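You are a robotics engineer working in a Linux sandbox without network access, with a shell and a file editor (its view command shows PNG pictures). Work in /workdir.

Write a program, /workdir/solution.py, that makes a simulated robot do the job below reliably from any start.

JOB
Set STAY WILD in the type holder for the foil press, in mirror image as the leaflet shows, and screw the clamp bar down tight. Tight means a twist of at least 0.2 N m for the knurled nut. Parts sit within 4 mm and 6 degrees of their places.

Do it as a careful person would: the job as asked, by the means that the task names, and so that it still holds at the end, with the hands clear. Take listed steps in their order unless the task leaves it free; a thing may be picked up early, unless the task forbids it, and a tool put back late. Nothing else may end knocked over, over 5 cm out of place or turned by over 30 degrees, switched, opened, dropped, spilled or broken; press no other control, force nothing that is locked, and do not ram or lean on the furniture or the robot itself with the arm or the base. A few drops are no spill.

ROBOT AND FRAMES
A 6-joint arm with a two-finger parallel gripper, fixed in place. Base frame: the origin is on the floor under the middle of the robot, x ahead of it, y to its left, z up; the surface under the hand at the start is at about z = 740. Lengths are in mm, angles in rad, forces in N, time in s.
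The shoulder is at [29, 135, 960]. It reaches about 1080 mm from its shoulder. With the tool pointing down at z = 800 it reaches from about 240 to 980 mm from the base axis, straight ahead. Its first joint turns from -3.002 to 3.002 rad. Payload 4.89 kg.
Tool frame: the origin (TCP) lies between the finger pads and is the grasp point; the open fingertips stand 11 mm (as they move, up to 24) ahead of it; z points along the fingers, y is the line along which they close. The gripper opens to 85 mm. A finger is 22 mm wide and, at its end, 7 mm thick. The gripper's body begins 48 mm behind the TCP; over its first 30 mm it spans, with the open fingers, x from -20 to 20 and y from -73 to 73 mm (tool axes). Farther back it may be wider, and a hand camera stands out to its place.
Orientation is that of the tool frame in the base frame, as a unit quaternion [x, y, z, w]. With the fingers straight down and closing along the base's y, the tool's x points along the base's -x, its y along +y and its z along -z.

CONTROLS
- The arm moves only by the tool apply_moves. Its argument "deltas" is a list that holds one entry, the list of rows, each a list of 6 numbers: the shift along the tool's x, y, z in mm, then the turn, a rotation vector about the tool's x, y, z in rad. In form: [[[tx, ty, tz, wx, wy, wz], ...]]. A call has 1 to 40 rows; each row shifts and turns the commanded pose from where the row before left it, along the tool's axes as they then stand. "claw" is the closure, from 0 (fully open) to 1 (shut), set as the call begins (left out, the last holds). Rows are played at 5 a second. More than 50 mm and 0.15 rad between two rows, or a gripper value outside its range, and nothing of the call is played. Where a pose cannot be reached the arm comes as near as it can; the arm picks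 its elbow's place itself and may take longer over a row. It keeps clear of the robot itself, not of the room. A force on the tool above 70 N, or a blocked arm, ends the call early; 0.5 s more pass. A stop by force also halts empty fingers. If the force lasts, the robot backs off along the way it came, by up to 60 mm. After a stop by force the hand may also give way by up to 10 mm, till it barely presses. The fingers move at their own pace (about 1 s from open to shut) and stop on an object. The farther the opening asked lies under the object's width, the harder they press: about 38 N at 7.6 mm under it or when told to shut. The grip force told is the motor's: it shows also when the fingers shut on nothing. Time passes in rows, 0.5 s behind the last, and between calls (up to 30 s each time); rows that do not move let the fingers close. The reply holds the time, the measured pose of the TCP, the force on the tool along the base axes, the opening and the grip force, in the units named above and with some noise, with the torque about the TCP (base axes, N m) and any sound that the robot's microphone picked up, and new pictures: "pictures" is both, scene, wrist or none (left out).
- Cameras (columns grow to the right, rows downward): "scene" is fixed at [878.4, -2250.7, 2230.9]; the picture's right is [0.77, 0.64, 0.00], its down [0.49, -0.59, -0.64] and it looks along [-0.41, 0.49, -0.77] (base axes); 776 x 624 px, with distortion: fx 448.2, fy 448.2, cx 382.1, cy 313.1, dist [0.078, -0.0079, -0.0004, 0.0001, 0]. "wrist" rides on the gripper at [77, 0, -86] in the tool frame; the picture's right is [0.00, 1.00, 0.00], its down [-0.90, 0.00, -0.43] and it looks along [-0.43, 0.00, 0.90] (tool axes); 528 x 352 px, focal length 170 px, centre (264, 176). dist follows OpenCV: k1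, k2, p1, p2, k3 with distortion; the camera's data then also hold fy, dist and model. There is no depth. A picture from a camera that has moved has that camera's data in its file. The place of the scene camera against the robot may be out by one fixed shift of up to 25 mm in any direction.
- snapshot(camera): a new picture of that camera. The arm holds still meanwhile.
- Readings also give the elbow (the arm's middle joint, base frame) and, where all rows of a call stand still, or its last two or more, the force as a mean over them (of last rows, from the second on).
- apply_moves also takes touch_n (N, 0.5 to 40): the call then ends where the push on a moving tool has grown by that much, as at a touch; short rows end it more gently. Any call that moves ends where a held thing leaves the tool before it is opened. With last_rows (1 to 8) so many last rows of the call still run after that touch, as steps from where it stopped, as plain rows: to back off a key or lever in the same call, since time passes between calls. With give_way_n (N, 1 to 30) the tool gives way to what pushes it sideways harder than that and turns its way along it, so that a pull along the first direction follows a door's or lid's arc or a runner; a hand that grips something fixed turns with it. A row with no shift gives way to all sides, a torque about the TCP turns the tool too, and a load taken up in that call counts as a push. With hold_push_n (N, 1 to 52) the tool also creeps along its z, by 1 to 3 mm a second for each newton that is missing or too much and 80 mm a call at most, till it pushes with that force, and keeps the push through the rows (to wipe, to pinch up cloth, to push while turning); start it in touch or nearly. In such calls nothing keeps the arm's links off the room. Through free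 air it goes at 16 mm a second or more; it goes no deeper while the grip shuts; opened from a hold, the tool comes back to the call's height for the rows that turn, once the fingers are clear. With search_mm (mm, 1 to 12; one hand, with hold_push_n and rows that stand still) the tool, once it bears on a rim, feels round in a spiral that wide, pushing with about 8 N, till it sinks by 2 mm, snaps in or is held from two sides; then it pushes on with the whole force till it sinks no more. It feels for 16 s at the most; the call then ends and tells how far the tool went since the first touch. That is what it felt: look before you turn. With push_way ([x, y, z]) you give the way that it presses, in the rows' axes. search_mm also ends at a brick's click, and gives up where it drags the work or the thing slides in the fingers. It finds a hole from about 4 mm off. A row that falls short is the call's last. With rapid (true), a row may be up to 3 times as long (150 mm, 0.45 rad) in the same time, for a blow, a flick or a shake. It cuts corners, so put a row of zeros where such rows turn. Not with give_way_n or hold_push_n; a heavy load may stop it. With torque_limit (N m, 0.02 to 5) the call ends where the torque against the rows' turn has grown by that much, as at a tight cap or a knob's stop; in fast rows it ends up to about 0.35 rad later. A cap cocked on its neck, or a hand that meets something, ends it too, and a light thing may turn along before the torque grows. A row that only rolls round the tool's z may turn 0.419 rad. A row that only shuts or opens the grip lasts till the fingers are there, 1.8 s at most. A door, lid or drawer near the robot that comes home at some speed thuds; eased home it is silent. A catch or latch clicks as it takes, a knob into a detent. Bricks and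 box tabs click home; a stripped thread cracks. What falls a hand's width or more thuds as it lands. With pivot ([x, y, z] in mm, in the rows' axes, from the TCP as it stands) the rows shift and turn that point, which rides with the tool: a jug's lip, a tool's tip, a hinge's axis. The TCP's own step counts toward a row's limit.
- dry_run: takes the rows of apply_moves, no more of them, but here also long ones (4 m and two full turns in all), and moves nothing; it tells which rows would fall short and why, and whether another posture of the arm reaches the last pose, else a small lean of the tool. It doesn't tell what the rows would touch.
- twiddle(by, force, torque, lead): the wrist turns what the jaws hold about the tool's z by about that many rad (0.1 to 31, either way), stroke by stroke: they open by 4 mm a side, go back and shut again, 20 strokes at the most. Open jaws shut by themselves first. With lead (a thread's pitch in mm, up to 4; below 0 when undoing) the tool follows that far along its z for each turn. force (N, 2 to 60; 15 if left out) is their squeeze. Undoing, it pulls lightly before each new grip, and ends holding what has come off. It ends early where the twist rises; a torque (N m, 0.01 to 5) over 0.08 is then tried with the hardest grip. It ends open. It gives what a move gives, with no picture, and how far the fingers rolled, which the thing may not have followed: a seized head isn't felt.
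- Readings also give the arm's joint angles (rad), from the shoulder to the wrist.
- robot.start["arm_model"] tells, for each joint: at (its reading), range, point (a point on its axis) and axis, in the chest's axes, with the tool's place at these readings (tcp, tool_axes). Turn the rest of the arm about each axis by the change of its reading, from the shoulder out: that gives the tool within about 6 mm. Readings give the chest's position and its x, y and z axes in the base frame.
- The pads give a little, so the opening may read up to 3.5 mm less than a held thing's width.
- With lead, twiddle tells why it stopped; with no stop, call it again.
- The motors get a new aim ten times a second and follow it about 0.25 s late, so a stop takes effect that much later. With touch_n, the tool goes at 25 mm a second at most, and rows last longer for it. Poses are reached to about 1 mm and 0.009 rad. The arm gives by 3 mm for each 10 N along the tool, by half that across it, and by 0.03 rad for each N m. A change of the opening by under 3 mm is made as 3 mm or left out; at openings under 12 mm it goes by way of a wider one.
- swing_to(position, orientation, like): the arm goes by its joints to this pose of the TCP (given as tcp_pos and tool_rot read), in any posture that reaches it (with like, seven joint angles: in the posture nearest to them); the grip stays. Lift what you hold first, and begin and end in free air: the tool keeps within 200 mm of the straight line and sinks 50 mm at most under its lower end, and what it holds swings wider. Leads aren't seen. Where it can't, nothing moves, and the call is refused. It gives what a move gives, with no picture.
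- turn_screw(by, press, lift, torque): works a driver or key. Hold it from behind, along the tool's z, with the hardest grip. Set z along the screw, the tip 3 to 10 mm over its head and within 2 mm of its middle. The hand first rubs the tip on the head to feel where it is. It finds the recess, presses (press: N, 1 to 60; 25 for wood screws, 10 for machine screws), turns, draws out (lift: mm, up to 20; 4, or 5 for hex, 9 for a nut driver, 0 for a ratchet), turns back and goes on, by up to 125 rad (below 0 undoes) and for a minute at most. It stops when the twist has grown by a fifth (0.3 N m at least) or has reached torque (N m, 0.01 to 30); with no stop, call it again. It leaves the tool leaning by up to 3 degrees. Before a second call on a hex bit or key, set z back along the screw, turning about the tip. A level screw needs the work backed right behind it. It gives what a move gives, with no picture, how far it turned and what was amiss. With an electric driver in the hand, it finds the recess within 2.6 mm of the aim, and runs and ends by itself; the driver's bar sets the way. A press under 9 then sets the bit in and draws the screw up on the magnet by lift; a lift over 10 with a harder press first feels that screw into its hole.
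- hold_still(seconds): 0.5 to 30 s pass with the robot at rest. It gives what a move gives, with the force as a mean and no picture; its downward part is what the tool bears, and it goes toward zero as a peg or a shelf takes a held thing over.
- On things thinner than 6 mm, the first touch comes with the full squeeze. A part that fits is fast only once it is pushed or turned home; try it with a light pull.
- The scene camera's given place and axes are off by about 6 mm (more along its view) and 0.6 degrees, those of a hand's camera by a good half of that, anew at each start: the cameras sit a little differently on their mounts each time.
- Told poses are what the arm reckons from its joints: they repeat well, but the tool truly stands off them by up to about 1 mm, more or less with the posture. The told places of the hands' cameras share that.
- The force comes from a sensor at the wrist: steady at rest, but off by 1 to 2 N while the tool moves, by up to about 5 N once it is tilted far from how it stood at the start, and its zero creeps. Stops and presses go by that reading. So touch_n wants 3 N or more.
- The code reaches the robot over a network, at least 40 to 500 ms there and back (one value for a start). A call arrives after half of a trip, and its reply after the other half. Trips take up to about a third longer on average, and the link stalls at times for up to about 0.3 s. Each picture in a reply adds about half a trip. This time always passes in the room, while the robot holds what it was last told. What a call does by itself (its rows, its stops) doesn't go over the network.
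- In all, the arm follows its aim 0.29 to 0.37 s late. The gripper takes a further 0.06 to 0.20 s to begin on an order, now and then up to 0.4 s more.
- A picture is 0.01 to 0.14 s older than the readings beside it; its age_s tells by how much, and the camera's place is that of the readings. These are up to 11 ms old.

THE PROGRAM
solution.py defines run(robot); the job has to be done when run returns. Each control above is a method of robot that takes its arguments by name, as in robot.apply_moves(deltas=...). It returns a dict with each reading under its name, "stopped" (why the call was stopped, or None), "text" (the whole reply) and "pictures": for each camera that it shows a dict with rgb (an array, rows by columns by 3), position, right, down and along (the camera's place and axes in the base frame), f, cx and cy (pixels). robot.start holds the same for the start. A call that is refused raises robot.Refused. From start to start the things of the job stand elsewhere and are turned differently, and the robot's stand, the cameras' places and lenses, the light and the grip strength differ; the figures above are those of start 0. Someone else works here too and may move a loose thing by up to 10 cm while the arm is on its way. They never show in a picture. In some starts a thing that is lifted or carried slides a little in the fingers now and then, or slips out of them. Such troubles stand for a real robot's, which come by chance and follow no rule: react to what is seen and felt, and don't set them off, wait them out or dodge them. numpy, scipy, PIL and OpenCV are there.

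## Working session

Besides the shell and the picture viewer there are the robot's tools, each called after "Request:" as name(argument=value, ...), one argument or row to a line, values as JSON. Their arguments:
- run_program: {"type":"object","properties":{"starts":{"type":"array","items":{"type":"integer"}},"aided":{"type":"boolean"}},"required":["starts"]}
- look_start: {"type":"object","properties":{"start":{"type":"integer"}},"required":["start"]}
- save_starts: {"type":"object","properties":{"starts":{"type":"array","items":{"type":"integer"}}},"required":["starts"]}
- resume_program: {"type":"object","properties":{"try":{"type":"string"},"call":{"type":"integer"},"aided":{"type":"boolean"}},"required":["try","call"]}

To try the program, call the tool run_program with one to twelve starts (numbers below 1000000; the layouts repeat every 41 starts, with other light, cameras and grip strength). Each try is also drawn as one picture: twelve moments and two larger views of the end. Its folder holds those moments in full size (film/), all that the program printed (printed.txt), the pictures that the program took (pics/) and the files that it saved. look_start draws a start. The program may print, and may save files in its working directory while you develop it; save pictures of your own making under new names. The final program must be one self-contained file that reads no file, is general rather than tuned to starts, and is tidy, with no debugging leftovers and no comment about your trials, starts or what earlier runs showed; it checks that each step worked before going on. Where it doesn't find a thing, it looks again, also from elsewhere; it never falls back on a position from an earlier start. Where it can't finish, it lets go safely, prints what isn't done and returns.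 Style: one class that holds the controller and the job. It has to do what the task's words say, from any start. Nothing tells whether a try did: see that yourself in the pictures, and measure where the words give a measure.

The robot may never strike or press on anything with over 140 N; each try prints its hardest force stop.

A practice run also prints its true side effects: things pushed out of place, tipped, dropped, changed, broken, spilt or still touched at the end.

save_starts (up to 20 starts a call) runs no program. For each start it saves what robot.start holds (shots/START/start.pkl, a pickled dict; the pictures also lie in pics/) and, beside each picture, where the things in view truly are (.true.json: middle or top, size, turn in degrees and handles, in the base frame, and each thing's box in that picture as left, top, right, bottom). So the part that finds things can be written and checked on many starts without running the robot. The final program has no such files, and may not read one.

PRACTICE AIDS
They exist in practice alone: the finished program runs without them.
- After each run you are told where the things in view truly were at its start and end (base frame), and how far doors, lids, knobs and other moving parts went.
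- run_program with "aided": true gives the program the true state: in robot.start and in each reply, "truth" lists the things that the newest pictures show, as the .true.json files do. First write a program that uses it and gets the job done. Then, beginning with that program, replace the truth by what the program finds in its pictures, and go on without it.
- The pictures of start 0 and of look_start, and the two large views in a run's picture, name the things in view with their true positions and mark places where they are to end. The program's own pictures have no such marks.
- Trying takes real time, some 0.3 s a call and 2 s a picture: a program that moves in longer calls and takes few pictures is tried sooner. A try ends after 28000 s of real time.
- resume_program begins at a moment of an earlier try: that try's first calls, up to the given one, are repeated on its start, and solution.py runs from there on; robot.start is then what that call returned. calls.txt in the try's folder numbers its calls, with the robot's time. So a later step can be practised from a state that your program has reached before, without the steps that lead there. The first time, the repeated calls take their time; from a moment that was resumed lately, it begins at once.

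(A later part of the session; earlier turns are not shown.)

Request:
run_program(
  starts=[1,2,3,4,5,6,9,10,11,18,23,15],
  aided=true,
)

```text
start 1: the program ran to its end; ended at 151 s after 44 calls; force stops 0; side effects: none; picture: runs/012_start1/film.png
truly, at the start (base frame, mm): type holder middle [544.0, 544.0, 761.0], turned -124.0 degrees; letter t type block middle [784.0, 226.0, 760.0], turned -139.0 degrees; letter a type block middle [703.0, 415.0, 760.0], turned -32.0 degrees; letter y type block middle [253.0, 817.0, 760.0], turned 69.0 degrees; star type block middle [316.0, 773.0, 760.0], turned 140.0 degrees; letter w type block middle [195.0, 776.0, 760.0], turned 147.0 degrees; letter i type block middle [724.0, 295.0, 760.0], turned -117.0 degrees; letter l type block middle [507.0, 737.0, 756.0], turned 100.0 degrees; letter d type block middle [302.0, 647.0, 758.0], turned -27.0 degrees; clamp bar middle [815.0, 371.0, 760.0], turned -57.0 degrees
truly, at the end (base frame, mm): type holder middle [544.0, 544.0, 761.0], turned -124.0 degrees; letter t type block middle [784.0, 226.0, 760.0], turned -139.0 degrees; letter a type block middle [703.0, 415.0, 760.0], turned -32.0 degrees; star type block middle [316.0, 773.0, 760.0], turned 140.0 degrees; letter w type block middle [195.0, 776.0, 760.0], turned 147.0 degrees; letter i type block middle [724.0, 295.0, 760.0], turned -117.0 degrees; clamp bar middle [815.0, 371.0, 760.0], turned -57.0 degrees; knurled nut middle [730.0, 381.0, 758.0], turned -57.0 degrees; knurled nut middle [818.0, 247.0, 758.0], turned -57.0 degrees; clamp bar board middle [755.0, 332.0, 748.0], turned -57.0 degrees

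start 2: the program ran to its end; ended at 129 s after 41 calls; force stops 0; side effects: none; picture: runs/012_start2/film.png
truly, at the start (base frame, mm): type holder middle [626.0, 504.0, 761.0], turned 15.0 degrees; letter s type block middle [587.0, 697.0, 760.0], turned -115.0 degrees; letter t type block middle [874.0, 233.0, 760.0], turned -141.0 degrees; letter a type block middle [812.0, 320.0, 760.0], turned 174.0 degrees; letter y type block middle [489.0, 750.0, 760.0], turned 7.0 degrees; star type block middle [364.0, 660.0, 758.0], turned -62.0 degrees; letter w type block middle [412.0, 770.0, 760.0], turned 63.0 degrees; letter i type block middle [851.0, 268.0, 760.0], turned -71.0 degrees; letter l type block middle [539.0, 794.0, 757.0], turned 178.0 degrees; letter d type block middle [523.0, 622.0, 760.0], turned -147.0 degrees; clamp bar middle [937.0, 361.0, 760.0], turned -51.0 degrees; knurled nut middle [851.0, 362.0, 758.0], turned -51.0 degrees; knurled nut middle [929.0, 241.0, 758.0], turned -170.0 degrees
truly, at the end (base frame, mm): type holder middle [626.0, 504.0, 761.0], turned 15.0 degrees; letter s type block middle [587.0, 697.0, 760.0], turned -115.0 degrees; letter t type block middle [874.0, 233.0, 760.0], turned -141.0 degrees; letter a type block middle [812.0, 320.0, 760.0], turned 174.0 degrees; letter y type block middle [489.0, 750.0, 760.0], turned 7.0 degrees; star type block middle [364.0, 660.0, 758.0], turned -62.0 degrees; letter w type block middle [412.0, 770.0, 760.0], turned 63.0 degrees; letter i type block middle [851.0, 268.0, 760.0], turned -71.0 degrees; letter l type block middle [539.0, 794.0, 757.0], turned 178.0 degrees; letter d type block middle [523.0, 622.0, 760.0], turned -147.0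 degrees; clamp bar middle [937.0, 361.0, 760.0], turned -51.0 degrees; knurled nut middle [851.0, 362.0, 758.0], turned -51.0 degrees; knurled nut middle [929.0, 241.0, 758.0], turned -170.0 degrees; type board middle [447.0, 730.0, 744.0], turned -45.0 degrees; small yellow t-shirt middle [204.0, 922.0, 775.0], its own corners (two of the hem, then the upper outer ends) [[154.0, 862.0, 745.0], [198.0, 921.0, 745.0], [311.0, 887.0, 745.0], [112.0, 938.0, 745.0]], the middle of its top edge [281.0, 965.0, 749.0], 21% lying open; shirt tote middle [288.0, 988.0, 770.0], turned -45.0 degrees

start 3: the program ran to its end; ended at 138 s after 42 calls; force stops 0; side effects: none; picture: runs/012_start3/film.png
truly, at the start (base frame, mm): type holder middle [491.0, 583.0, 761.0], turned -149.0 degrees; letter s type block middle [347.0, 909.0, 749.0], turned 66.0 degrees; letter t type block middle [704.0, 311.0, 760.0], turned 166.0 degrees; letter a type block middle [609.0, 454.0, 760.0], turned -64.0 degrees; letter y type block middle [190.0, 796.0, 760.0], turned 32.0 degrees; star type block middle [183.0, 874.0, 760.0], turned 67.0 degrees; letter w type block middle [270.0, 822.0, 760.0], turned -92.0 degrees; letter i type block middle [648.0, 489.0, 760.0], turned 74.0 degrees; letter l type block middle [351.0, 954.0, 752.0], turned -71.0 degrees; letter d type block middle [278.0, 716.0, 760.0], turned -49.0 degrees; clamp bar middle [766.0, 443.0, 760.0], turned -60.0 degrees; knurled nut middle [625.0, 405.0, 758.0], turned -152.0 degrees; knurled nut middle [776.0, 331.0, 758.0], turned 131.0 degrees; clamp bar board middle [704.0, 406.0, 748.0], turned -60.0 degrees
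truly, at the end (base frame, mm): type holder middle [491.0, 583.0, 761.0], turned -149.0 degrees; letter s type block middle [347.0, 909.0, 749.0], turned 66.0 degrees; letter t type block middle [704.0, 311.0, 760.0], turned 166.0 degrees; letter a type block middle [609.0, 454.0, 760.0], turned -64.0 degrees; letter y type block middle [190.0, 796.0, 760.0], turned 32.0 degrees; star type block middle [183.0, 874.0, 760.0], turned 67.0 degrees; letter w type block middle [270.0, 822.0, 760.0], turned -92.0 degrees; letter i type block middle [648.0, 489.0, 760.0], turned 74.0 degrees; letter l type block middle [351.0, 954.0, 752.0], turned -71.0 degrees; letter d type block middle [278.0, 716.0, 760.0], turned -49.0 degrees; clamp bar middle [766.0, 443.0, 760.0], turned -60.0 degrees; knurled nut middle [625.0, 405.0, 758.0], turned -152.0 degrees; knurled nut middle [776.0, 331.0, 758.0], turned 131.0 degrees; clamp bar board middle [704.0, 406.0, 748.0], turned -60.0 degrees; foil type leaflet middle [678.0, 792.0, 873.0], turned -43.0 degrees

start 4: the program ran to its end; ended at 140 s after 43 calls; force stops 0; side effects: none; picture: runs/012_start4/film.png
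truly, at the start (base frame, mm): type holder middle [459.0, 533.0, 761.0], turned 123.0 degrees; letter s type block middle [415.0, 795.0, 749.0], turned -30.0 degrees; letter t type block middle [743.0, 238.0, 760.0], turned -141.0 degrees; letter a type block middle [625.0, 355.0, 760.0], turned 120.0 degrees; letter y type block middle [117.0, 806.0, 758.0], turned 0.0 degrees; star type block middle [223.0, 850.0, 760.0], turned 85.0 degrees; letter w type block middle [329.0, 721.0, 760.0], turned -158.0 degrees; letter i type block middle [668.0, 285.0, 760.0], turned 132.0 degrees; letter l type block middle [394.0, 705.0, 760.0], turned 153.0 degrees; letter d type block middle [253.0, 666.0, 760.0], turned -170.0 degrees; clamp bar middle [745.0, 392.0, 760.0], turned -45.0 degrees; knurled nut middle [660.0, 384.0, 758.0], turned -45.0 degrees; knurled nut middle [768.0, 313.0, 758.0], turned 152.0 degrees; clamp bar board middle [694.0, 341.0, 748.0], turned -45.0 degrees
truly, at the end (base frame, mm): type holder middle [459.0, 533.0, 761.0], turned 123.0 degrees; letter s type block middle [415.0, 795.0, 749.0], turned -30.0 degrees; letter t type block middle [743.0, 238.0, 760.0], turned -141.0 degrees; letter a type block middle [625.0, 355.0, 760.0], turned 120.0 degrees; letter y type block middle [117.0, 806.0, 758.0], turned 0.0 degrees; star type block middle [223.0, 850.0, 760.0], turned 85.0 degrees; letter w type block middle [329.0, 721.0, 760.0], turned -158.0 degrees; letter i type block middle [668.0, 285.0, 760.0], turned 132.0 degrees; letter l type block middle [394.0, 705.0, 760.0], turned 153.0 degrees; letter d type block middle [253.0, 666.0, 760.0], turned -170.0 degrees; clamp bar middle [745.0, 392.0, 760.0], turned -45.0 degrees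; knurled nut middle [660.0, 384.0, 758.0], turned -45.0 degrees; knurled nut middle [768.0, 313.0, 758.0], turned 152.0 degrees; type board middle [270.0, 765.0, 744.0], turned -45.0 degrees; small yellow t-shirt middle [27.0, 958.0, 775.0], its own corners (two of the hem, then the upper outer ends) [[-23.0, 898.0, 745.0], [21.0, 956.0, 745.0], [134.0, 922.0, 745.0], [-65.0, 973.0, 745.0]], the middle of its top edge [104.0, 1001.0, 749.0], 21% lying open; shirt tote middle [111.0, 1023.0, 770.0], turned -45.0 degrees

start 5: the program ran to its end; ended at 126 s after 40 calls; force stops 0; side effects: none; picture: runs/012_start5/film.png
truly, at the start (base frame, mm): type holder middle [540.0, 638.0, 761.0], turned -8.0 degrees; letter s type block middle [517.0, 867.0, 752.0], turned 67.0 degrees; letter t type block middle [775.0, 331.0, 760.0], turned -43.0 degrees; letter a type block middle [669.0, 434.0, 760.0], turned -148.0 degrees; letter y type block middle [171.0, 857.0, 758.0], turned -90.0 degrees; star type block middle [342.0, 834.0, 760.0], turned 110.0 degrees; letter w type block middle [232.0, 883.0, 760.0], turned 17.0 degrees; letter l type block middle [429.0, 835.0, 760.0], turned 151.0 degrees; letter d type block middle [327.0, 759.0, 760.0], turned 59.0 degrees; clamp bar middle [800.0, 485.0, 760.0], turned -41.0 degrees; knurled nut middle [836.0, 367.0, 758.0], turned -41.0 degrees
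truly, at the end (base frame, mm): type holder middle [540.0, 638.0, 761.0], turned -8.0 degrees; letter s type block middle [517.0, 867.0, 752.0], turned 67.0 degrees; letter t type block middle [775.0, 331.0, 760.0], turned -43.0 degrees; letter a type block middle [669.0, 434.0, 760.0], turned -148.0 degrees; letter y type block middle [171.0, 857.0, 758.0], turned -90.0 degrees; star type block middle [342.0, 834.0, 760.0], turned 110.0 degrees; letter w type block middle [232.0, 883.0, 760.0], turned 17.0 degrees; letter l type block middle [429.0, 835.0, 760.0], turned 151.0 degrees; letter d type block middle [327.0, 759.0, 760.0], turned 59.0 degrees; clamp bar middle [800.0, 485.0, 760.0], turned -41.0 degrees; knurled nut middle [836.0, 367.0, 758.0], turned -41.0 degrees; small yellow t-shirt middle [98.0, 1028.0, 775.0], its own corners (two of the hem, then the upper outer ends) [[48.0, 968.0, 745.0], [92.0, 1027.0, 745.0], [205.0, 993.0, 745.0], [6.0, 1044.0, 745.0]], the middle of its top edge [175.0, 1071.0, 749.0], 21% lying open; type board middle [341.0, 836.0, 744.0], turned -45.0 degrees; shirt tote middle [182.0, 1094.0, 770.0], turned -45.0 degrees; small green t-shirt middle [250.0, 1173.0, 776.0], its own corners (two of the hem, then the upper outer ends) [[243.0, 1154.0, 765.0], [262.0, 1165.0, 745.0], [221.0, 1229.0, 745.0], [341.0, 1116.0, 752.0]], the middle of its top edge [296.0, 1214.0, 745.0], 20% lying open

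start 6: the program ran to its end; ended at 124 s after 40 calls; force stops 0; side effects: none; picture: runs/012_start6/film.png
truly, at the start (base frame, mm): type holder middle [565.0, 608.0, 761.0], turned 69.0 degrees; letter s type block middle [386.0, 897.0, 760.0], turned 39.0 degrees; letter t type block middle [729.0, 345.0, 760.0], turned -23.0 degrees; letter a type block middle [803.0, 299.0, 760.0], turned 60.0 degrees; letter y type block middle [354.0, 639.0, 751.0], turned -86.0 degrees; star type block middle [380.0, 758.0, 760.0], turned -76.0 degrees; letter w type block middle [214.0, 799.0, 756.0], turned -120.0 degrees; letter i type block middle [730.0, 446.0, 760.0], turned -7.0 degrees; letter l type block middle [464.0, 906.0, 752.0], turned -94.0 degrees; letter d type block middle [253.0, 870.0, 758.0], turned -99.0 degrees; clamp bar middle [851.0, 427.0, 760.0], turned -45.0 degrees; knurled nut middle [766.0, 419.0, 758.0], turned -45.0 degrees; knurled nut middle [858.0, 281.0, 758.0], turned -145.0 degrees; clamp bar board middle [800.0, 376.0, 748.0], turned -45.0 degrees
truly, at the end (base frame, mm): type holder middle [565.0, 608.0, 761.0], turned 69.0 degrees; letter s type block middle [386.0, 897.0, 760.0], turned 39.0 degrees; letter t type block middle [729.0, 345.0, 760.0], turned -23.0 degrees; letter a type block middle [803.0, 299.0, 760.0], turned 60.0 degrees; star type block middle [380.0, 758.0, 760.0], turned -76.0 degrees; letter w type block middle [214.0, 799.0, 756.0], turned -120.0 degrees; letter i type block middle [730.0, 446.0, 760.0], turned -7.0 degrees; letter l type block middle [464.0, 906.0, 752.0], turned -94.0 degrees; letter d type block middle [253.0, 870.0, 758.0], turned -99.0 degrees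; clamp bar middle [851.0, 427.0, 760.0], turned -45.0 degrees; knurled nut middle [766.0, 419.0, 758.0], turned -45.0 degrees; knurled nut middle [858.0, 281.0, 758.0], turned -145.0 degrees; type board middle [376.0, 801.0, 744.0], turned -45.0 degrees; small yellow t-shirt middle [133.0, 993.0, 775.0], its own corners (two of the hem, then the upper outer ends) [[83.0, 933.0, 745.0], [127.0, 991.0, 745.0], [240.0, 958.0, 745.0], [42.0, 1008.0, 745.0]], the middle of its top edge [210.0, 1036.0, 749.0], 21% lying open; shirt tote middle [217.0, 1059.0, 770.0], turned -45.0 degrees; small green t-shirt middle [285.0, 1138.0, 776.0], its own corners (two of the hem, then the upper outer ends) [[278.0, 1119.0, 765.0], [297.0, 1129.0, 745.0], [256.0, 1194.0, 745.0], [376.0, 1080.0, 752.0]], the middle of its top edge [332.0, 1179.0, 745.0], 20% lying open

start 9: the program ran to its end; ended at 137 s after 42 calls; force stops 0; side effects: none; picture: runs/012_start9/film.png
truly, at the start (base frame, mm): type holder middle [676.0, 521.0, 761.0], turned -97.0 degrees; letter s type block middle [411.0, 841.0, 760.0], turned -157.0 degrees; letter t type block middle [892.0, 192.0, 760.0], turned 149.0 degrees; letter a type block middle [770.0, 300.0, 760.0], turned -45.0 degrees; letter y type block middle [574.0, 619.0, 751.0], turned -115.0 degrees; star type block middle [347.0, 696.0, 760.0], turned -17.0 degrees; letter w type block middle [473.0, 606.0, 760.0], turned -115.0 degrees; letter i type block middle [819.0, 275.0, 760.0], turned 39.0 degrees; letter l type block middle [611.0, 703.0, 748.0], turned -23.0 degrees; letter d type block middle [289.0, 727.0, 760.0], turned -171.0 degrees; clamp bar middle [924.0, 338.0, 760.0], turned -41.0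 degrees; knurled nut middle [828.0, 351.0, 758.0], turned -1.0 degrees; knurled nut middle [943.0, 225.0, 758.0], turned -135.0 degrees; clamp bar board middle [876.0, 284.0, 748.0], turned -41.0 degrees
truly, at the end (base frame, mm): type holder middle [676.0, 521.0, 761.0], turned -97.0 degrees; letter s type block middle [411.0, 841.0, 760.0], turned -157.0 degrees; letter t type block middle [892.0, 192.0, 760.0], turned 149.0 degrees; letter a type block middle [770.0, 300.0, 760.0], turned -45.0 degrees; letter y type block middle [574.0, 619.0, 751.0], turned -115.0 degrees; star type block middle [347.0, 696.0, 760.0], turned -17.0 degrees; letter w type block middle [473.0, 606.0, 760.0], turned -115.0 degrees; letter i type block middle [819.0, 275.0, 760.0], turned 39.0 degrees; letter l type block middle [611.0, 703.0, 748.0], turned -23.0 degrees; letter d type block middle [289.0, 727.0, 760.0], turned -171.0 degrees; clamp bar middle [924.0, 338.0, 760.0], turned -41.0 degrees; knurled nut middle [828.0, 351.0, 758.0], turned -1.0 degrees; knurled nut middle [943.0, 225.0, 758.0], turned -135.0 degrees; clamp bar board middle [876.0, 284.0, 748.0], turned -41.0 degrees

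start 10: the program ran to its end; ended at 163 s after 43 calls; force stops 0; side effects: none; picture: runs/012_start10/film.png
truly, at the start (base frame, mm): type holder middle [490.0, 622.0, 761.0], turned 29.0 degrees; letter s type block middle [351.0, 873.0, 760.0], turned -18.0 degrees; letter t type block middle [745.0, 260.0, 760.0], turned 167.0 degrees; letter a type block middle [636.0, 369.0, 760.0], turned 33.0 degrees; letter y type block middle [254.0, 880.0, 760.0], turned 83.0 degrees; star type block middle [298.0, 631.0, 752.0], turned 99.0 degrees; letter w type block middle [184.0, 757.0, 756.0], turned -23.0 degrees; letter i type block middle [699.0, 337.0, 760.0], turned -125.0 degrees; letter l type block middle [471.0, 808.0, 752.0], turned -96.0 degrees; letter d type block middle [375.0, 746.0, 760.0], turned -24.0 degrees; clamp bar middle [785.0, 417.0, 760.0], turned -48.0 degrees; knurled nut middle [692.0, 432.0, 758.0], turned -135.0 degrees; knurled nut middle [799.0, 319.0, 758.0], turned 56.0 degrees; type board middle [305.0, 801.0, 744.0], turned -45.0 degrees
truly, at the end (base frame, mm): type holder middle [490.0, 622.0, 761.0], turned 29.0 degrees; letter t type block middle [745.0, 260.0, 760.0], turned 167.0 degrees; letter a type block middle [636.0, 369.0, 760.0], turned 33.0 degrees; letter y type block middle [254.0, 880.0, 760.0], turned 83.0 degrees; star type block middle [298.0, 631.0, 752.0], turned 99.0 degrees; letter w type block middle [184.0, 757.0, 756.0], turned -23.0 degrees; letter i type block middle [699.0, 337.0, 760.0], turned -125.0 degrees; letter l type block middle [471.0, 808.0, 752.0], turned -96.0 degrees; letter d type block middle [375.0, 746.0, 760.0], turned -24.0 degrees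; clamp bar middle [785.0, 417.0, 760.0], turned -48.0 degrees; knurled nut middle [799.0, 319.0, 758.0], turned 56.0 degrees; type board middle [305.0, 801.0, 744.0], turned -45.0 degrees; small yellow t-shirt middle [62.0, 993.0, 775.0], its own corners (two of the hem, then the upper outer ends) [[12.0, 933.0, 745.0], [57.0, 991.0, 745.0], [170.0, 958.0, 745.0], [-29.0, 1008.0, 745.0]], the middle of its top edge [140.0, 1036.0, 749.0], 21% lying open; shirt tote middle [146.0, 1059.0, 770.0], turned -45.0 degrees

start 11: the program ran to its end; ended at 123 s after 39 calls; force stops 0; side effects: none; picture: runs/012_start11/film.png
truly, at the start (base frame, mm): type holder middle [402.0, 540.0, 761.0], turned -74.0 degrees; letter s type block middle [326.0, 793.0, 757.0], turned -94.0 degrees; letter t type block middle [650.0, 255.0, 760.0], turned -168.0 degrees; letter a type block middle [519.0, 364.0, 760.0], turned -49.0 degrees; letter y type block middle [293.0, 709.0, 760.0], turned 93.0 degrees; star type block middle [86.0, 820.0, 760.0], turned -111.0 degrees; letter w type block middle [67.0, 746.0, 758.0], turned 143.0 degrees; letter i type block middle [573.0, 422.0, 760.0], turned -29.0 degrees; letter l type block middle [267.0, 905.0, 752.0], turned -179.0 degrees; letter d type block middle [208.0, 635.0, 760.0], turned 88.0 degrees; clamp bar middle [675.0, 392.0, 760.0], turned -45.0 degrees; knurled nut middle [589.0, 384.0, 758.0], turned -45.0 degrees; knurled nut middle [586.0, 284.0, 758.0], turned 45.0 degrees; clamp bar board middle [624.0, 341.0, 748.0], turned -45.0 degrees; foil type leaflet middle [564.0, 755.0, 873.0], turned -40.0 degrees
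truly, at the end (base frame, mm): type holder middle [402.0, 540.0, 761.0], turned -74.0 degrees; letter s type block middle [326.0, 793.0, 757.0], turned -94.0 degrees; letter t type block middle [650.0, 255.0, 760.0], turned -168.0 degrees; letter a type block middle [519.0, 364.0, 760.0], turned -49.0 degrees; letter y type block middle [293.0, 709.0, 760.0], turned 93.0 degrees; star type block middle [86.0, 820.0, 760.0], turned -111.0 degrees; letter w type block middle [67.0, 746.0, 758.0], turned 143.0 degrees; letter i type block middle [573.0, 422.0, 760.0], turned -29.0 degrees; letter l type block middle [267.0, 905.0, 752.0], turned -179.0 degrees; letter d type block middle [208.0, 635.0, 760.0], turned 88.0 degrees; clamp bar middle [675.0, 392.0, 760.0], turned -45.0 degrees; knurled nut middle [589.0, 384.0, 758.0], turned -45.0 degrees; knurled nut middle [586.0, 284.0, 758.0], turned 45.0 degrees; clamp bar board middle [624.0, 341.0, 748.0], turned -45.0 degrees; printed badge tin middle [807.0, 468.0, 532.0], turned -45.0 degrees

start 18: the program ran to its end; ended at 162 s after 42 calls; force stops 0; side effects: none; picture: runs/012_start18/film.png
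truly, at the start (base frame, mm): type holder middle [609.0, 539.0, 761.0], turned -177.0 degrees; letter s type block middle [578.0, 777.0, 749.0], turned -165.0 degrees; letter t type block middle [859.0, 215.0, 760.0], turned 126.0 degrees; letter a type block middle [716.0, 357.0, 760.0], turned 140.0 degrees; letter y type block middle [363.0, 788.0, 760.0], turned 40.0 degrees; star type block middle [404.0, 591.0, 752.0], turned -100.0 degrees; letter w type block middle [349.0, 704.0, 760.0], turned -117.0 degrees; letter i type block middle [815.0, 266.0, 760.0], turned 31.0 degrees; letter l type block middle [431.0, 958.0, 752.0], turned -78.0 degrees; letter d type block middle [400.0, 678.0, 760.0], turned 106.0 degrees; clamp bar middle [884.0, 388.0, 760.0], turned -46.0 degrees; knurled nut middle [778.0, 408.0, 758.0], turned 44.0 degrees; knurled nut middle [911.0, 267.0, 758.0], turned -46.0 degrees
truly, at the end (base frame, mm): type holder middle [609.0, 539.0, 761.0], turned -177.0 degrees; letter s type block middle [578.0, 777.0, 749.0], turned -165.0 degrees; letter t type block middle [859.0, 215.0, 760.0], turned 126.0 degrees; letter a type block middle [716.0, 357.0, 760.0], turned 140.0 degrees; letter y type block middle [363.0, 788.0, 760.0], turned 40.0 degrees; star type block middle [404.0, 591.0, 752.0], turned -100.0 degrees; letter w type block middle [349.0, 704.0, 760.0], turned -117.0 degrees; letter i type block middle [815.0, 266.0, 760.0], turned 31.0 degrees; letter l type block middle [431.0, 958.0, 752.0], turned -78.0 degrees; letter d type block middle [400.0, 678.0, 760.0], turned 106.0 degrees; clamp bar middle [884.0, 388.0, 760.0], turned -46.0 degrees; knurled nut middle [778.0, 408.0, 758.0], turned 44.0 degrees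; knurled nut middle [911.0, 267.0, 758.0], turned -46.0 degrees; clamp bar board middle [833.0, 338.0, 748.0], turned -46.0 degrees; foil type leaflet middle [875.0, 660.0, 873.0], turned -52.0 degrees

start 23: the program ran to its end; ended at 160 s after 42 calls; force stops 0; side effects: none; picture: runs/012_start23/film.png
truly, at the start (base frame, mm): type holder middle [529.0, 519.0, 761.0], turned -47.0 degrees; letter s type block middle [343.0, 946.0, 752.0], turned 157.0 degrees; letter t type block middle [854.0, 303.0, 760.0], turned -150.0 degrees; letter a type block middle [662.0, 364.0, 760.0], turned -47.0 degrees; letter y type block middle [266.0, 653.0, 751.0], turned 23.0 degrees; star type block middle [437.0, 662.0, 757.0], turned -140.0 degrees; letter w type block middle [306.0, 828.0, 760.0], turned 77.0 degrees; letter i type block middle [713.0, 317.0, 760.0], turned -40.0 degrees; letter l type block middle [502.0, 728.0, 757.0], turned 69.0 degrees; letter d type block middle [392.0, 769.0, 760.0], turned 54.0 degrees; clamp bar middle [817.0, 398.0, 760.0], turned -43.0 degrees; knurled nut middle [732.0, 387.0, 758.0], turned -43.0 degrees; knurled nut middle [706.0, 420.0, 758.0], turned 140.0 degrees
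truly, at the end (base frame, mm): type holder middle [529.0, 519.0, 761.0], turned -47.0 degrees; letter s type block middle [343.0, 946.0, 752.0], turned 157.0 degrees; letter t type block middle [854.0, 303.0, 760.0], turned -150.0 degrees; letter a type block middle [662.0, 364.0, 760.0], turned -47.0 degrees; letter y type block middle [266.0, 653.0, 751.0], turned 23.0 degrees; star type block middle [437.0, 662.0, 757.0], turned -140.0 degrees; letter w type block middle [306.0, 828.0, 760.0], turned 77.0 degrees; letter i type block middle [781.0, 268.0, 760.0], turned -36.0 degrees; letter l type block middle [502.0, 728.0, 757.0], turned 69.0 degrees; letter d type block middle [392.0, 769.0, 760.0], turned 54.0 degrees; clamp bar middle [817.0, 398.0, 760.0], turned -43.0 degrees; knurled nut middle [732.0, 387.0, 758.0], turned -43.0 degrees; knurled nut middle [706.0, 420.0, 758.0], turned 140.0 degrees; clamp bar board middle [768.0, 345.0, 748.0], turned -43.0 degrees

start 15: the program ran to its end; ended at 129 s after 37 calls; force stops 0; side effects: none; picture: runs/012_start15/film.png
truly, at the start (base frame, mm): type holder middle [516.0, 675.0, 761.0], turned -134.0 degrees; letter s type block middle [433.0, 815.0, 760.0], turned -78.0 degrees; letter t type block middle [831.0, 288.0, 760.0], turned -11.0 degrees; letter a type block middle [698.0, 370.0, 760.0], turned 148.0 degrees; letter y type block middle [315.0, 799.0, 760.0], turned -25.0 degrees; star type block middle [349.0, 713.0, 760.0], turned -174.0 degrees; letter w type block middle [291.0, 917.0, 756.0], turned 149.0 degrees; letter i type block middle [760.0, 338.0, 760.0], turned 14.0 degrees; letter l type block middle [543.0, 798.0, 755.0], turned 78.0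 degrees; letter d type block middle [402.0, 668.0, 760.0], turned -6.0 degrees; clamp bar middle [843.0, 431.0, 760.0], turned -39.0 degrees; knurled nut middle [739.0, 413.0, 758.0], turned -9.0 degrees; knurled nut middle [884.0, 313.0, 758.0], turned -39.0 degrees; type board middle [376.0, 800.0, 744.0], turned -45.0 degrees
truly, at the end (base frame, mm): type holder middle [516.0, 675.0, 761.0], turned -134.0 degrees; letter s type block middle [433.0, 815.0, 760.0], turned -78.0 degrees; letter t type block middle [831.0, 288.0, 760.0], turned -11.0 degrees; letter a type block middle [698.0, 370.0, 760.0], turned 148.0 degrees; letter y type block middle [315.0, 799.0, 760.0], turned -25.0 degrees; star type block middle [349.0, 713.0, 760.0], turned -174.0 degrees; letter w type block middle [291.0, 917.0, 756.0], turned 149.0 degrees; letter i type block middle [760.0, 338.0, 760.0], turned 14.0 degrees; letter l type block middle [543.0, 798.0, 755.0], turned 78.0 degrees; letter d type block middle [402.0, 668.0, 760.0], turned -6.0 degrees; clamp bar middle [843.0, 431.0, 760.0], turned -39.0 degrees; knurled nut middle [739.0, 413.0, 758.0], turned -9.0 degrees; knurled nut middle [884.0, 313.0, 758.0], turned -39.0 degrees; clamp bar board middle [798.0, 375.0, 748.0], turned -39.0 degrees; printed badge tin middle [984.0, 503.0, 532.0], turned -45.0 degrees
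```

```bash
cd /workdir; for d in runs/012*; do echo "== $d"; grep -v "leaflet\|tote\|bar " $d/out.txt | awk '/spot/{n++; s=s" "$(NF-1)"/"$NF; t=$2; next} {print} END{print n,"spots",s,t}' | cut -c1-200; done
```

```text
== runs/012_start1
   8   32.9 holder [544.5  542.53 740.  ] 0.78 [ 0.01 -0.74 -3.79 -0.05  0.12 -0.43]
  44  150.4 cpu 10.53
11 spots  3/3 3/2 3/2 3/2 3/2 3/3 3/3 3/1 3/2 3/2 3/1 150.4
== runs/012_start10
   8   32.9 holder [490.28 622.67 740.  ] 0.85 [-1.11 -1.49 -0.66 -0.    0.06 -0.11]
  43  162.5 cpu 9.68
11 spots  3/3 3/0 3/2 3/1 3/1 3/3 3/2 3/1 3/3 3/1 3/3 162.5
== runs/012_start11
   7   24.9 holder [402.5  538.97 740.  ] 0.8 [-2.09 -1.59 -0.69  0.35 -0.7   0.04]
  39  123.3 cpu 9.66
11 spots  3/3 3/0 3/3 3/3 3/1 3/2 3/3 3/2 4/0 3/1 3/1 123.3
== runs/012_start15
   7   27.9 holder [516.68 675.86 740.  ] 0.87 [ 1.33 -0.92 -1.32 -0.48 -0.49  0.4 ]
  37  128.3 cpu 9.67
11 spots  3/3 3/3 3/1 3/1 3/0 3/2 3/3 3/1 3/0 3/2 3/1 128.3
== runs/012_start18
   8   33.7 holder [608.7  538.73 740.  ] 0.86 [ 3.72 -2.23 -0.8   0.02  0.7  -0.04]
  42  161.5 cpu 10.03
11 spots  3/3 3/2 3/2 3/1 3/2 3/2 3/3 3/1 3/2 3/2 3/0 161.5
== runs/012_start2
   7   25.5 holder [625.02 505.19 740.  ] 0.83 [-5.08 -0.35  0.26  0.42  0.27 -0.23]
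  41  128.9 cpu 9.52
11 spots  3/3 3/3 3/0 3/3 3/2 3/3 3/1 3/2 4/0 3/2 3/2 128.9
== runs/012_start23
   7   29.7 holder [529.61 518.76 740.  ] 0.85 [-1.57 -1.12 -0.22 -0.08 -0.07  0.36]
  42  159.6 cpu 9.78
11 spots  3/3 3/3 3/3 3/0 3/3 3/2 3/3 3/1 3/0 3/1 3/2 159.6
== runs/012_start3
   8   30.2 holder [490.17 583.14 740.  ] 0.82 [ 0.16  2.05 -0.15  0.11 -0.25  0.44]
  42  138.1 cpu 10.08
11 spots  3/3 3/2 3/3 3/1 3/2 3/1 3/3 3/0 3/2 3/3 3/1 138.1
== runs/012_start4
   7   25.4 holder [459.46 532.06 740.  ] 0.88 [-1.34  2.6   2.06 -0.04 -0.89 -0.23]
  43  139.8 cpu 10.14
11 spots  3/3 3/0 3/3 3/0 3/2 3/3 3/3 3/0 3/3 3/3 3/2 139.8
== runs/012_start5
   9   35.4 holder [540.6  638.07 740.  ] 0.82 [-0.08  3.97  1.42  0.51 -0.22  0.15]
  40  125.9 cpu 10.04
11 spots  3/3 3/0 3/2 3/1 3/2 3/3 3/1 3/3 3/0 3/2 3/1 125.9
== runs/012_start6
   8   27.6 holder [565.85 607.97 740.  ] 0.88 [-2.09  1.27 -5.61 -0.74  0.19  0.54]
  40  123.9 cpu 9.77
11 spots  3/3 3/2 3/1 3/1 3/1 3/3 3/3 3/1 3/1 3/2 3/1 123.9
== runs/012_start9
   7   25.3 holder [676.41 520.86 740.  ] 0.86 [ 4.14  2.17 -8.87  0.23 -0.32  0.46]
  42  136.8 cpu 10.32
11 spots  3/3 3/2 3/2 3/2 3/2 3/1 3/3 3/3 3/0 3/2 3/2 136.8
```

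```bash
cd /workdir; ls; ls dev dev/src; wc -l dev/src/*; cat dev/src/a_head.py
```

```text
__pycache__
dev
pics
runs
shots
solution.py
start0
dev:
a.png
b.png
blk19.pkl
build.sh
d1.py
e1.py
e2.py
e3.py
geo.py
hand.py
he19.npy
l0.png
l1.png
l10.png
l11.png
l2.png
l3.png
l4.png
l5.png
l6.png
l7.png
l8.png
l9.png
lib.py
m.png
m0.png
m1.png
m2.png
m_block.py
m_holder.py
main.py
met.py
ms.png
off.py
src
t1.py
t2.py
t3.py
t4.py
t5.py
t6.py
tail.py

dev/src:
a_head.py
b_models.py
c_core.py
d_survey.py
e_spots.py
  128 dev/src/a_head.py
  223 dev/src/b_models.py
  241 dev/src/c_core.py
  118 dev/src/d_survey.py
  102 dev/src/e_spots.py
  812 total
"""Sets STAY WILD in the foil type holder and screws the clamp bar down.

The hand camera maps the table and is calibrated on the holder's red rail. Each part is found by
fitting a model of its edges to pictures, and a small planner picks a grasp that is free both where
the part lies and where it is to go; a part that lies badly is first stood up on a free spot.
Lengths are in mm, angles in rad, and poses are 4 x 4 matrices in the base frame.
"""
import itertools
from functools import lru_cache
from types import SimpleNamespace

import cv2
import numpy as np
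from scipy.optimize import minimize
from scipy.spatial.transform import Rotation

TABLE = 740.0
LINE = 'STAY*WILD'
WIDTH = dict(zip(LINE, (19, 20, 23, 22, 25, 30, 13, 17, 21)))

# The holder's frame: origin under its middle, red rail towards -y. The line reads from +x to -x.
FLOOR, RAIL_TOP, LEDGE_TOP, STUD_TOP = 13.2, 19.8, 22.0, 43.0
POCKET_END, POCKET_FRONT, POCKET_BACK = 96.6, -22.65, 15.0
STUD_X, STUD_Y = 112.5, 20.2
BLOCK_HEIGHT, BAR_HEIGHT, NUT_HEIGHT, BOARD_HEIGHT = 23.0, 8.0, 21.0, 8.0
LEAFLET_LEAN, TOTE_HEIGHT = np.radians(30), 60.0

FULL_OPENING = 85.0
MAP_PIXEL, MAP_SIZE = 2.0, (760, 480)
UP = np.array([0.0, 0.0, 1.0])

# How far a fit may move a thing: along its x, y, z and about them.
LOOSE = np.array([20, 20, 20, 0.5, 0.5, 0.5])
LEVEL = np.array([20, 20, 0.01, 1e-4, 1e-4, 0.5])

# Colour channels, as weights on the logarithms of red, green and blue.
ANY, BRIGHT, RED, BRASS, BLUE = range(5)
CHANNELS = np.array([[0, 0, 0], [0.4, 0.4, 0.2], [1, -1, 0], [0.3, 0.7, -1], [-1, 0, 1]], np.float32)


# ---------------------------------------------------------------- geometry

def shift(x=0.0, y=0.0, z=0.0):
    matrix = np.eye(4)
    matrix[:3, 3] = x, y, z
    return matrix


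def turn(x=0.0, y=0.0, z=0.0):
    matrix = np.eye(4)
    matrix[:3, :3] = Rotation.from_rotvec([x, y, z]).as_matrix()
    return matrix


def placed(pose, position):
    """The pose's orientation at another position."""
    return shift(*(position - pose[:3, 3])) @ pose


def inverse(pose):
    return np.linalg.inv(pose)


def carry(pose, points):
    """Points given in the frame of a pose, or of a stack of poses, in the outer frame."""
    return points @ np.swapaxes(pose[..., :3, :3], -1, -2) + pose[..., None, :3, 3]


def twist(pose):
    """A pose as its shift and its rotation vector."""
    return np.r_[pose[:3, 3], Rotation.from_matrix(pose[:3, :3]).as_rotvec()]


def untwist(values):
    return shift(*values[:3]) @ turn(*values[3:])


def apart(one, other):
    """The distance and the angle between two poses."""
    step = twist(inverse(one) @ other)
    return length(step[:3]), length(step[3:])


def length(vectors):
    return np.linalg.norm(vectors, axis=-1)


def unit(vectors):
    return vectors / (length(vectors)[..., None] + 1e-9)


def heading(angle):
    return np.stack([np.cos(angle), np.sin(angle), np.zeros_like(angle)], -1)


def pointing_down(yaw):
    """A tool that points down, with its camera towards the heading yaw."""
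    return turn(z=yaw) @ turn(x=np.pi)


def spread(low, high, spacing):
    """The middles of equal steps that cover a span."""
    count = max(1, round(abs(high - low) / spacing))
    return low + (np.arange(count) + 0.5) / count * (high - low)


def patch(x0, x1, y0, y1, spacing=2.0):
    return np.array(list(itertools.product(spread(x0, x1, spacing), spread(y0, y1, spacing))))


def ring(radius, count, centre=(0, 0), start=0.0, end=2 * np.pi):
    """Points on a circle, or on an ellipse if radius is a pair."""
    return centre + np.multiply(radius, heading(np.linspace(start, end, count, endpoint=False))[:, :2])


def box_distance(points, boxes):
    """How far points are outside the nearest of some boxes; negative inside."""
    excess = np.maximum(boxes[:, 0] - points[..., None, :], points[..., None, :] - boxes[:, 1])
    return (length(np.maximum(excess, 0)) + np.minimum(excess.max(-1), 0)).min(-1)


def ray_entry(origin, rays, boxes):
    """Where rays enter each box, in lengths of the ray; infinite where they miss it."""
    planes = (boxes - origin) / (rays[:, None, None] + 1e-9)
    entry, leave = planes.min(2).max(-1), planes.max(2).min(-1)
    return np.where((entry < leave) & (leave > 0), entry, np.inf)
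```

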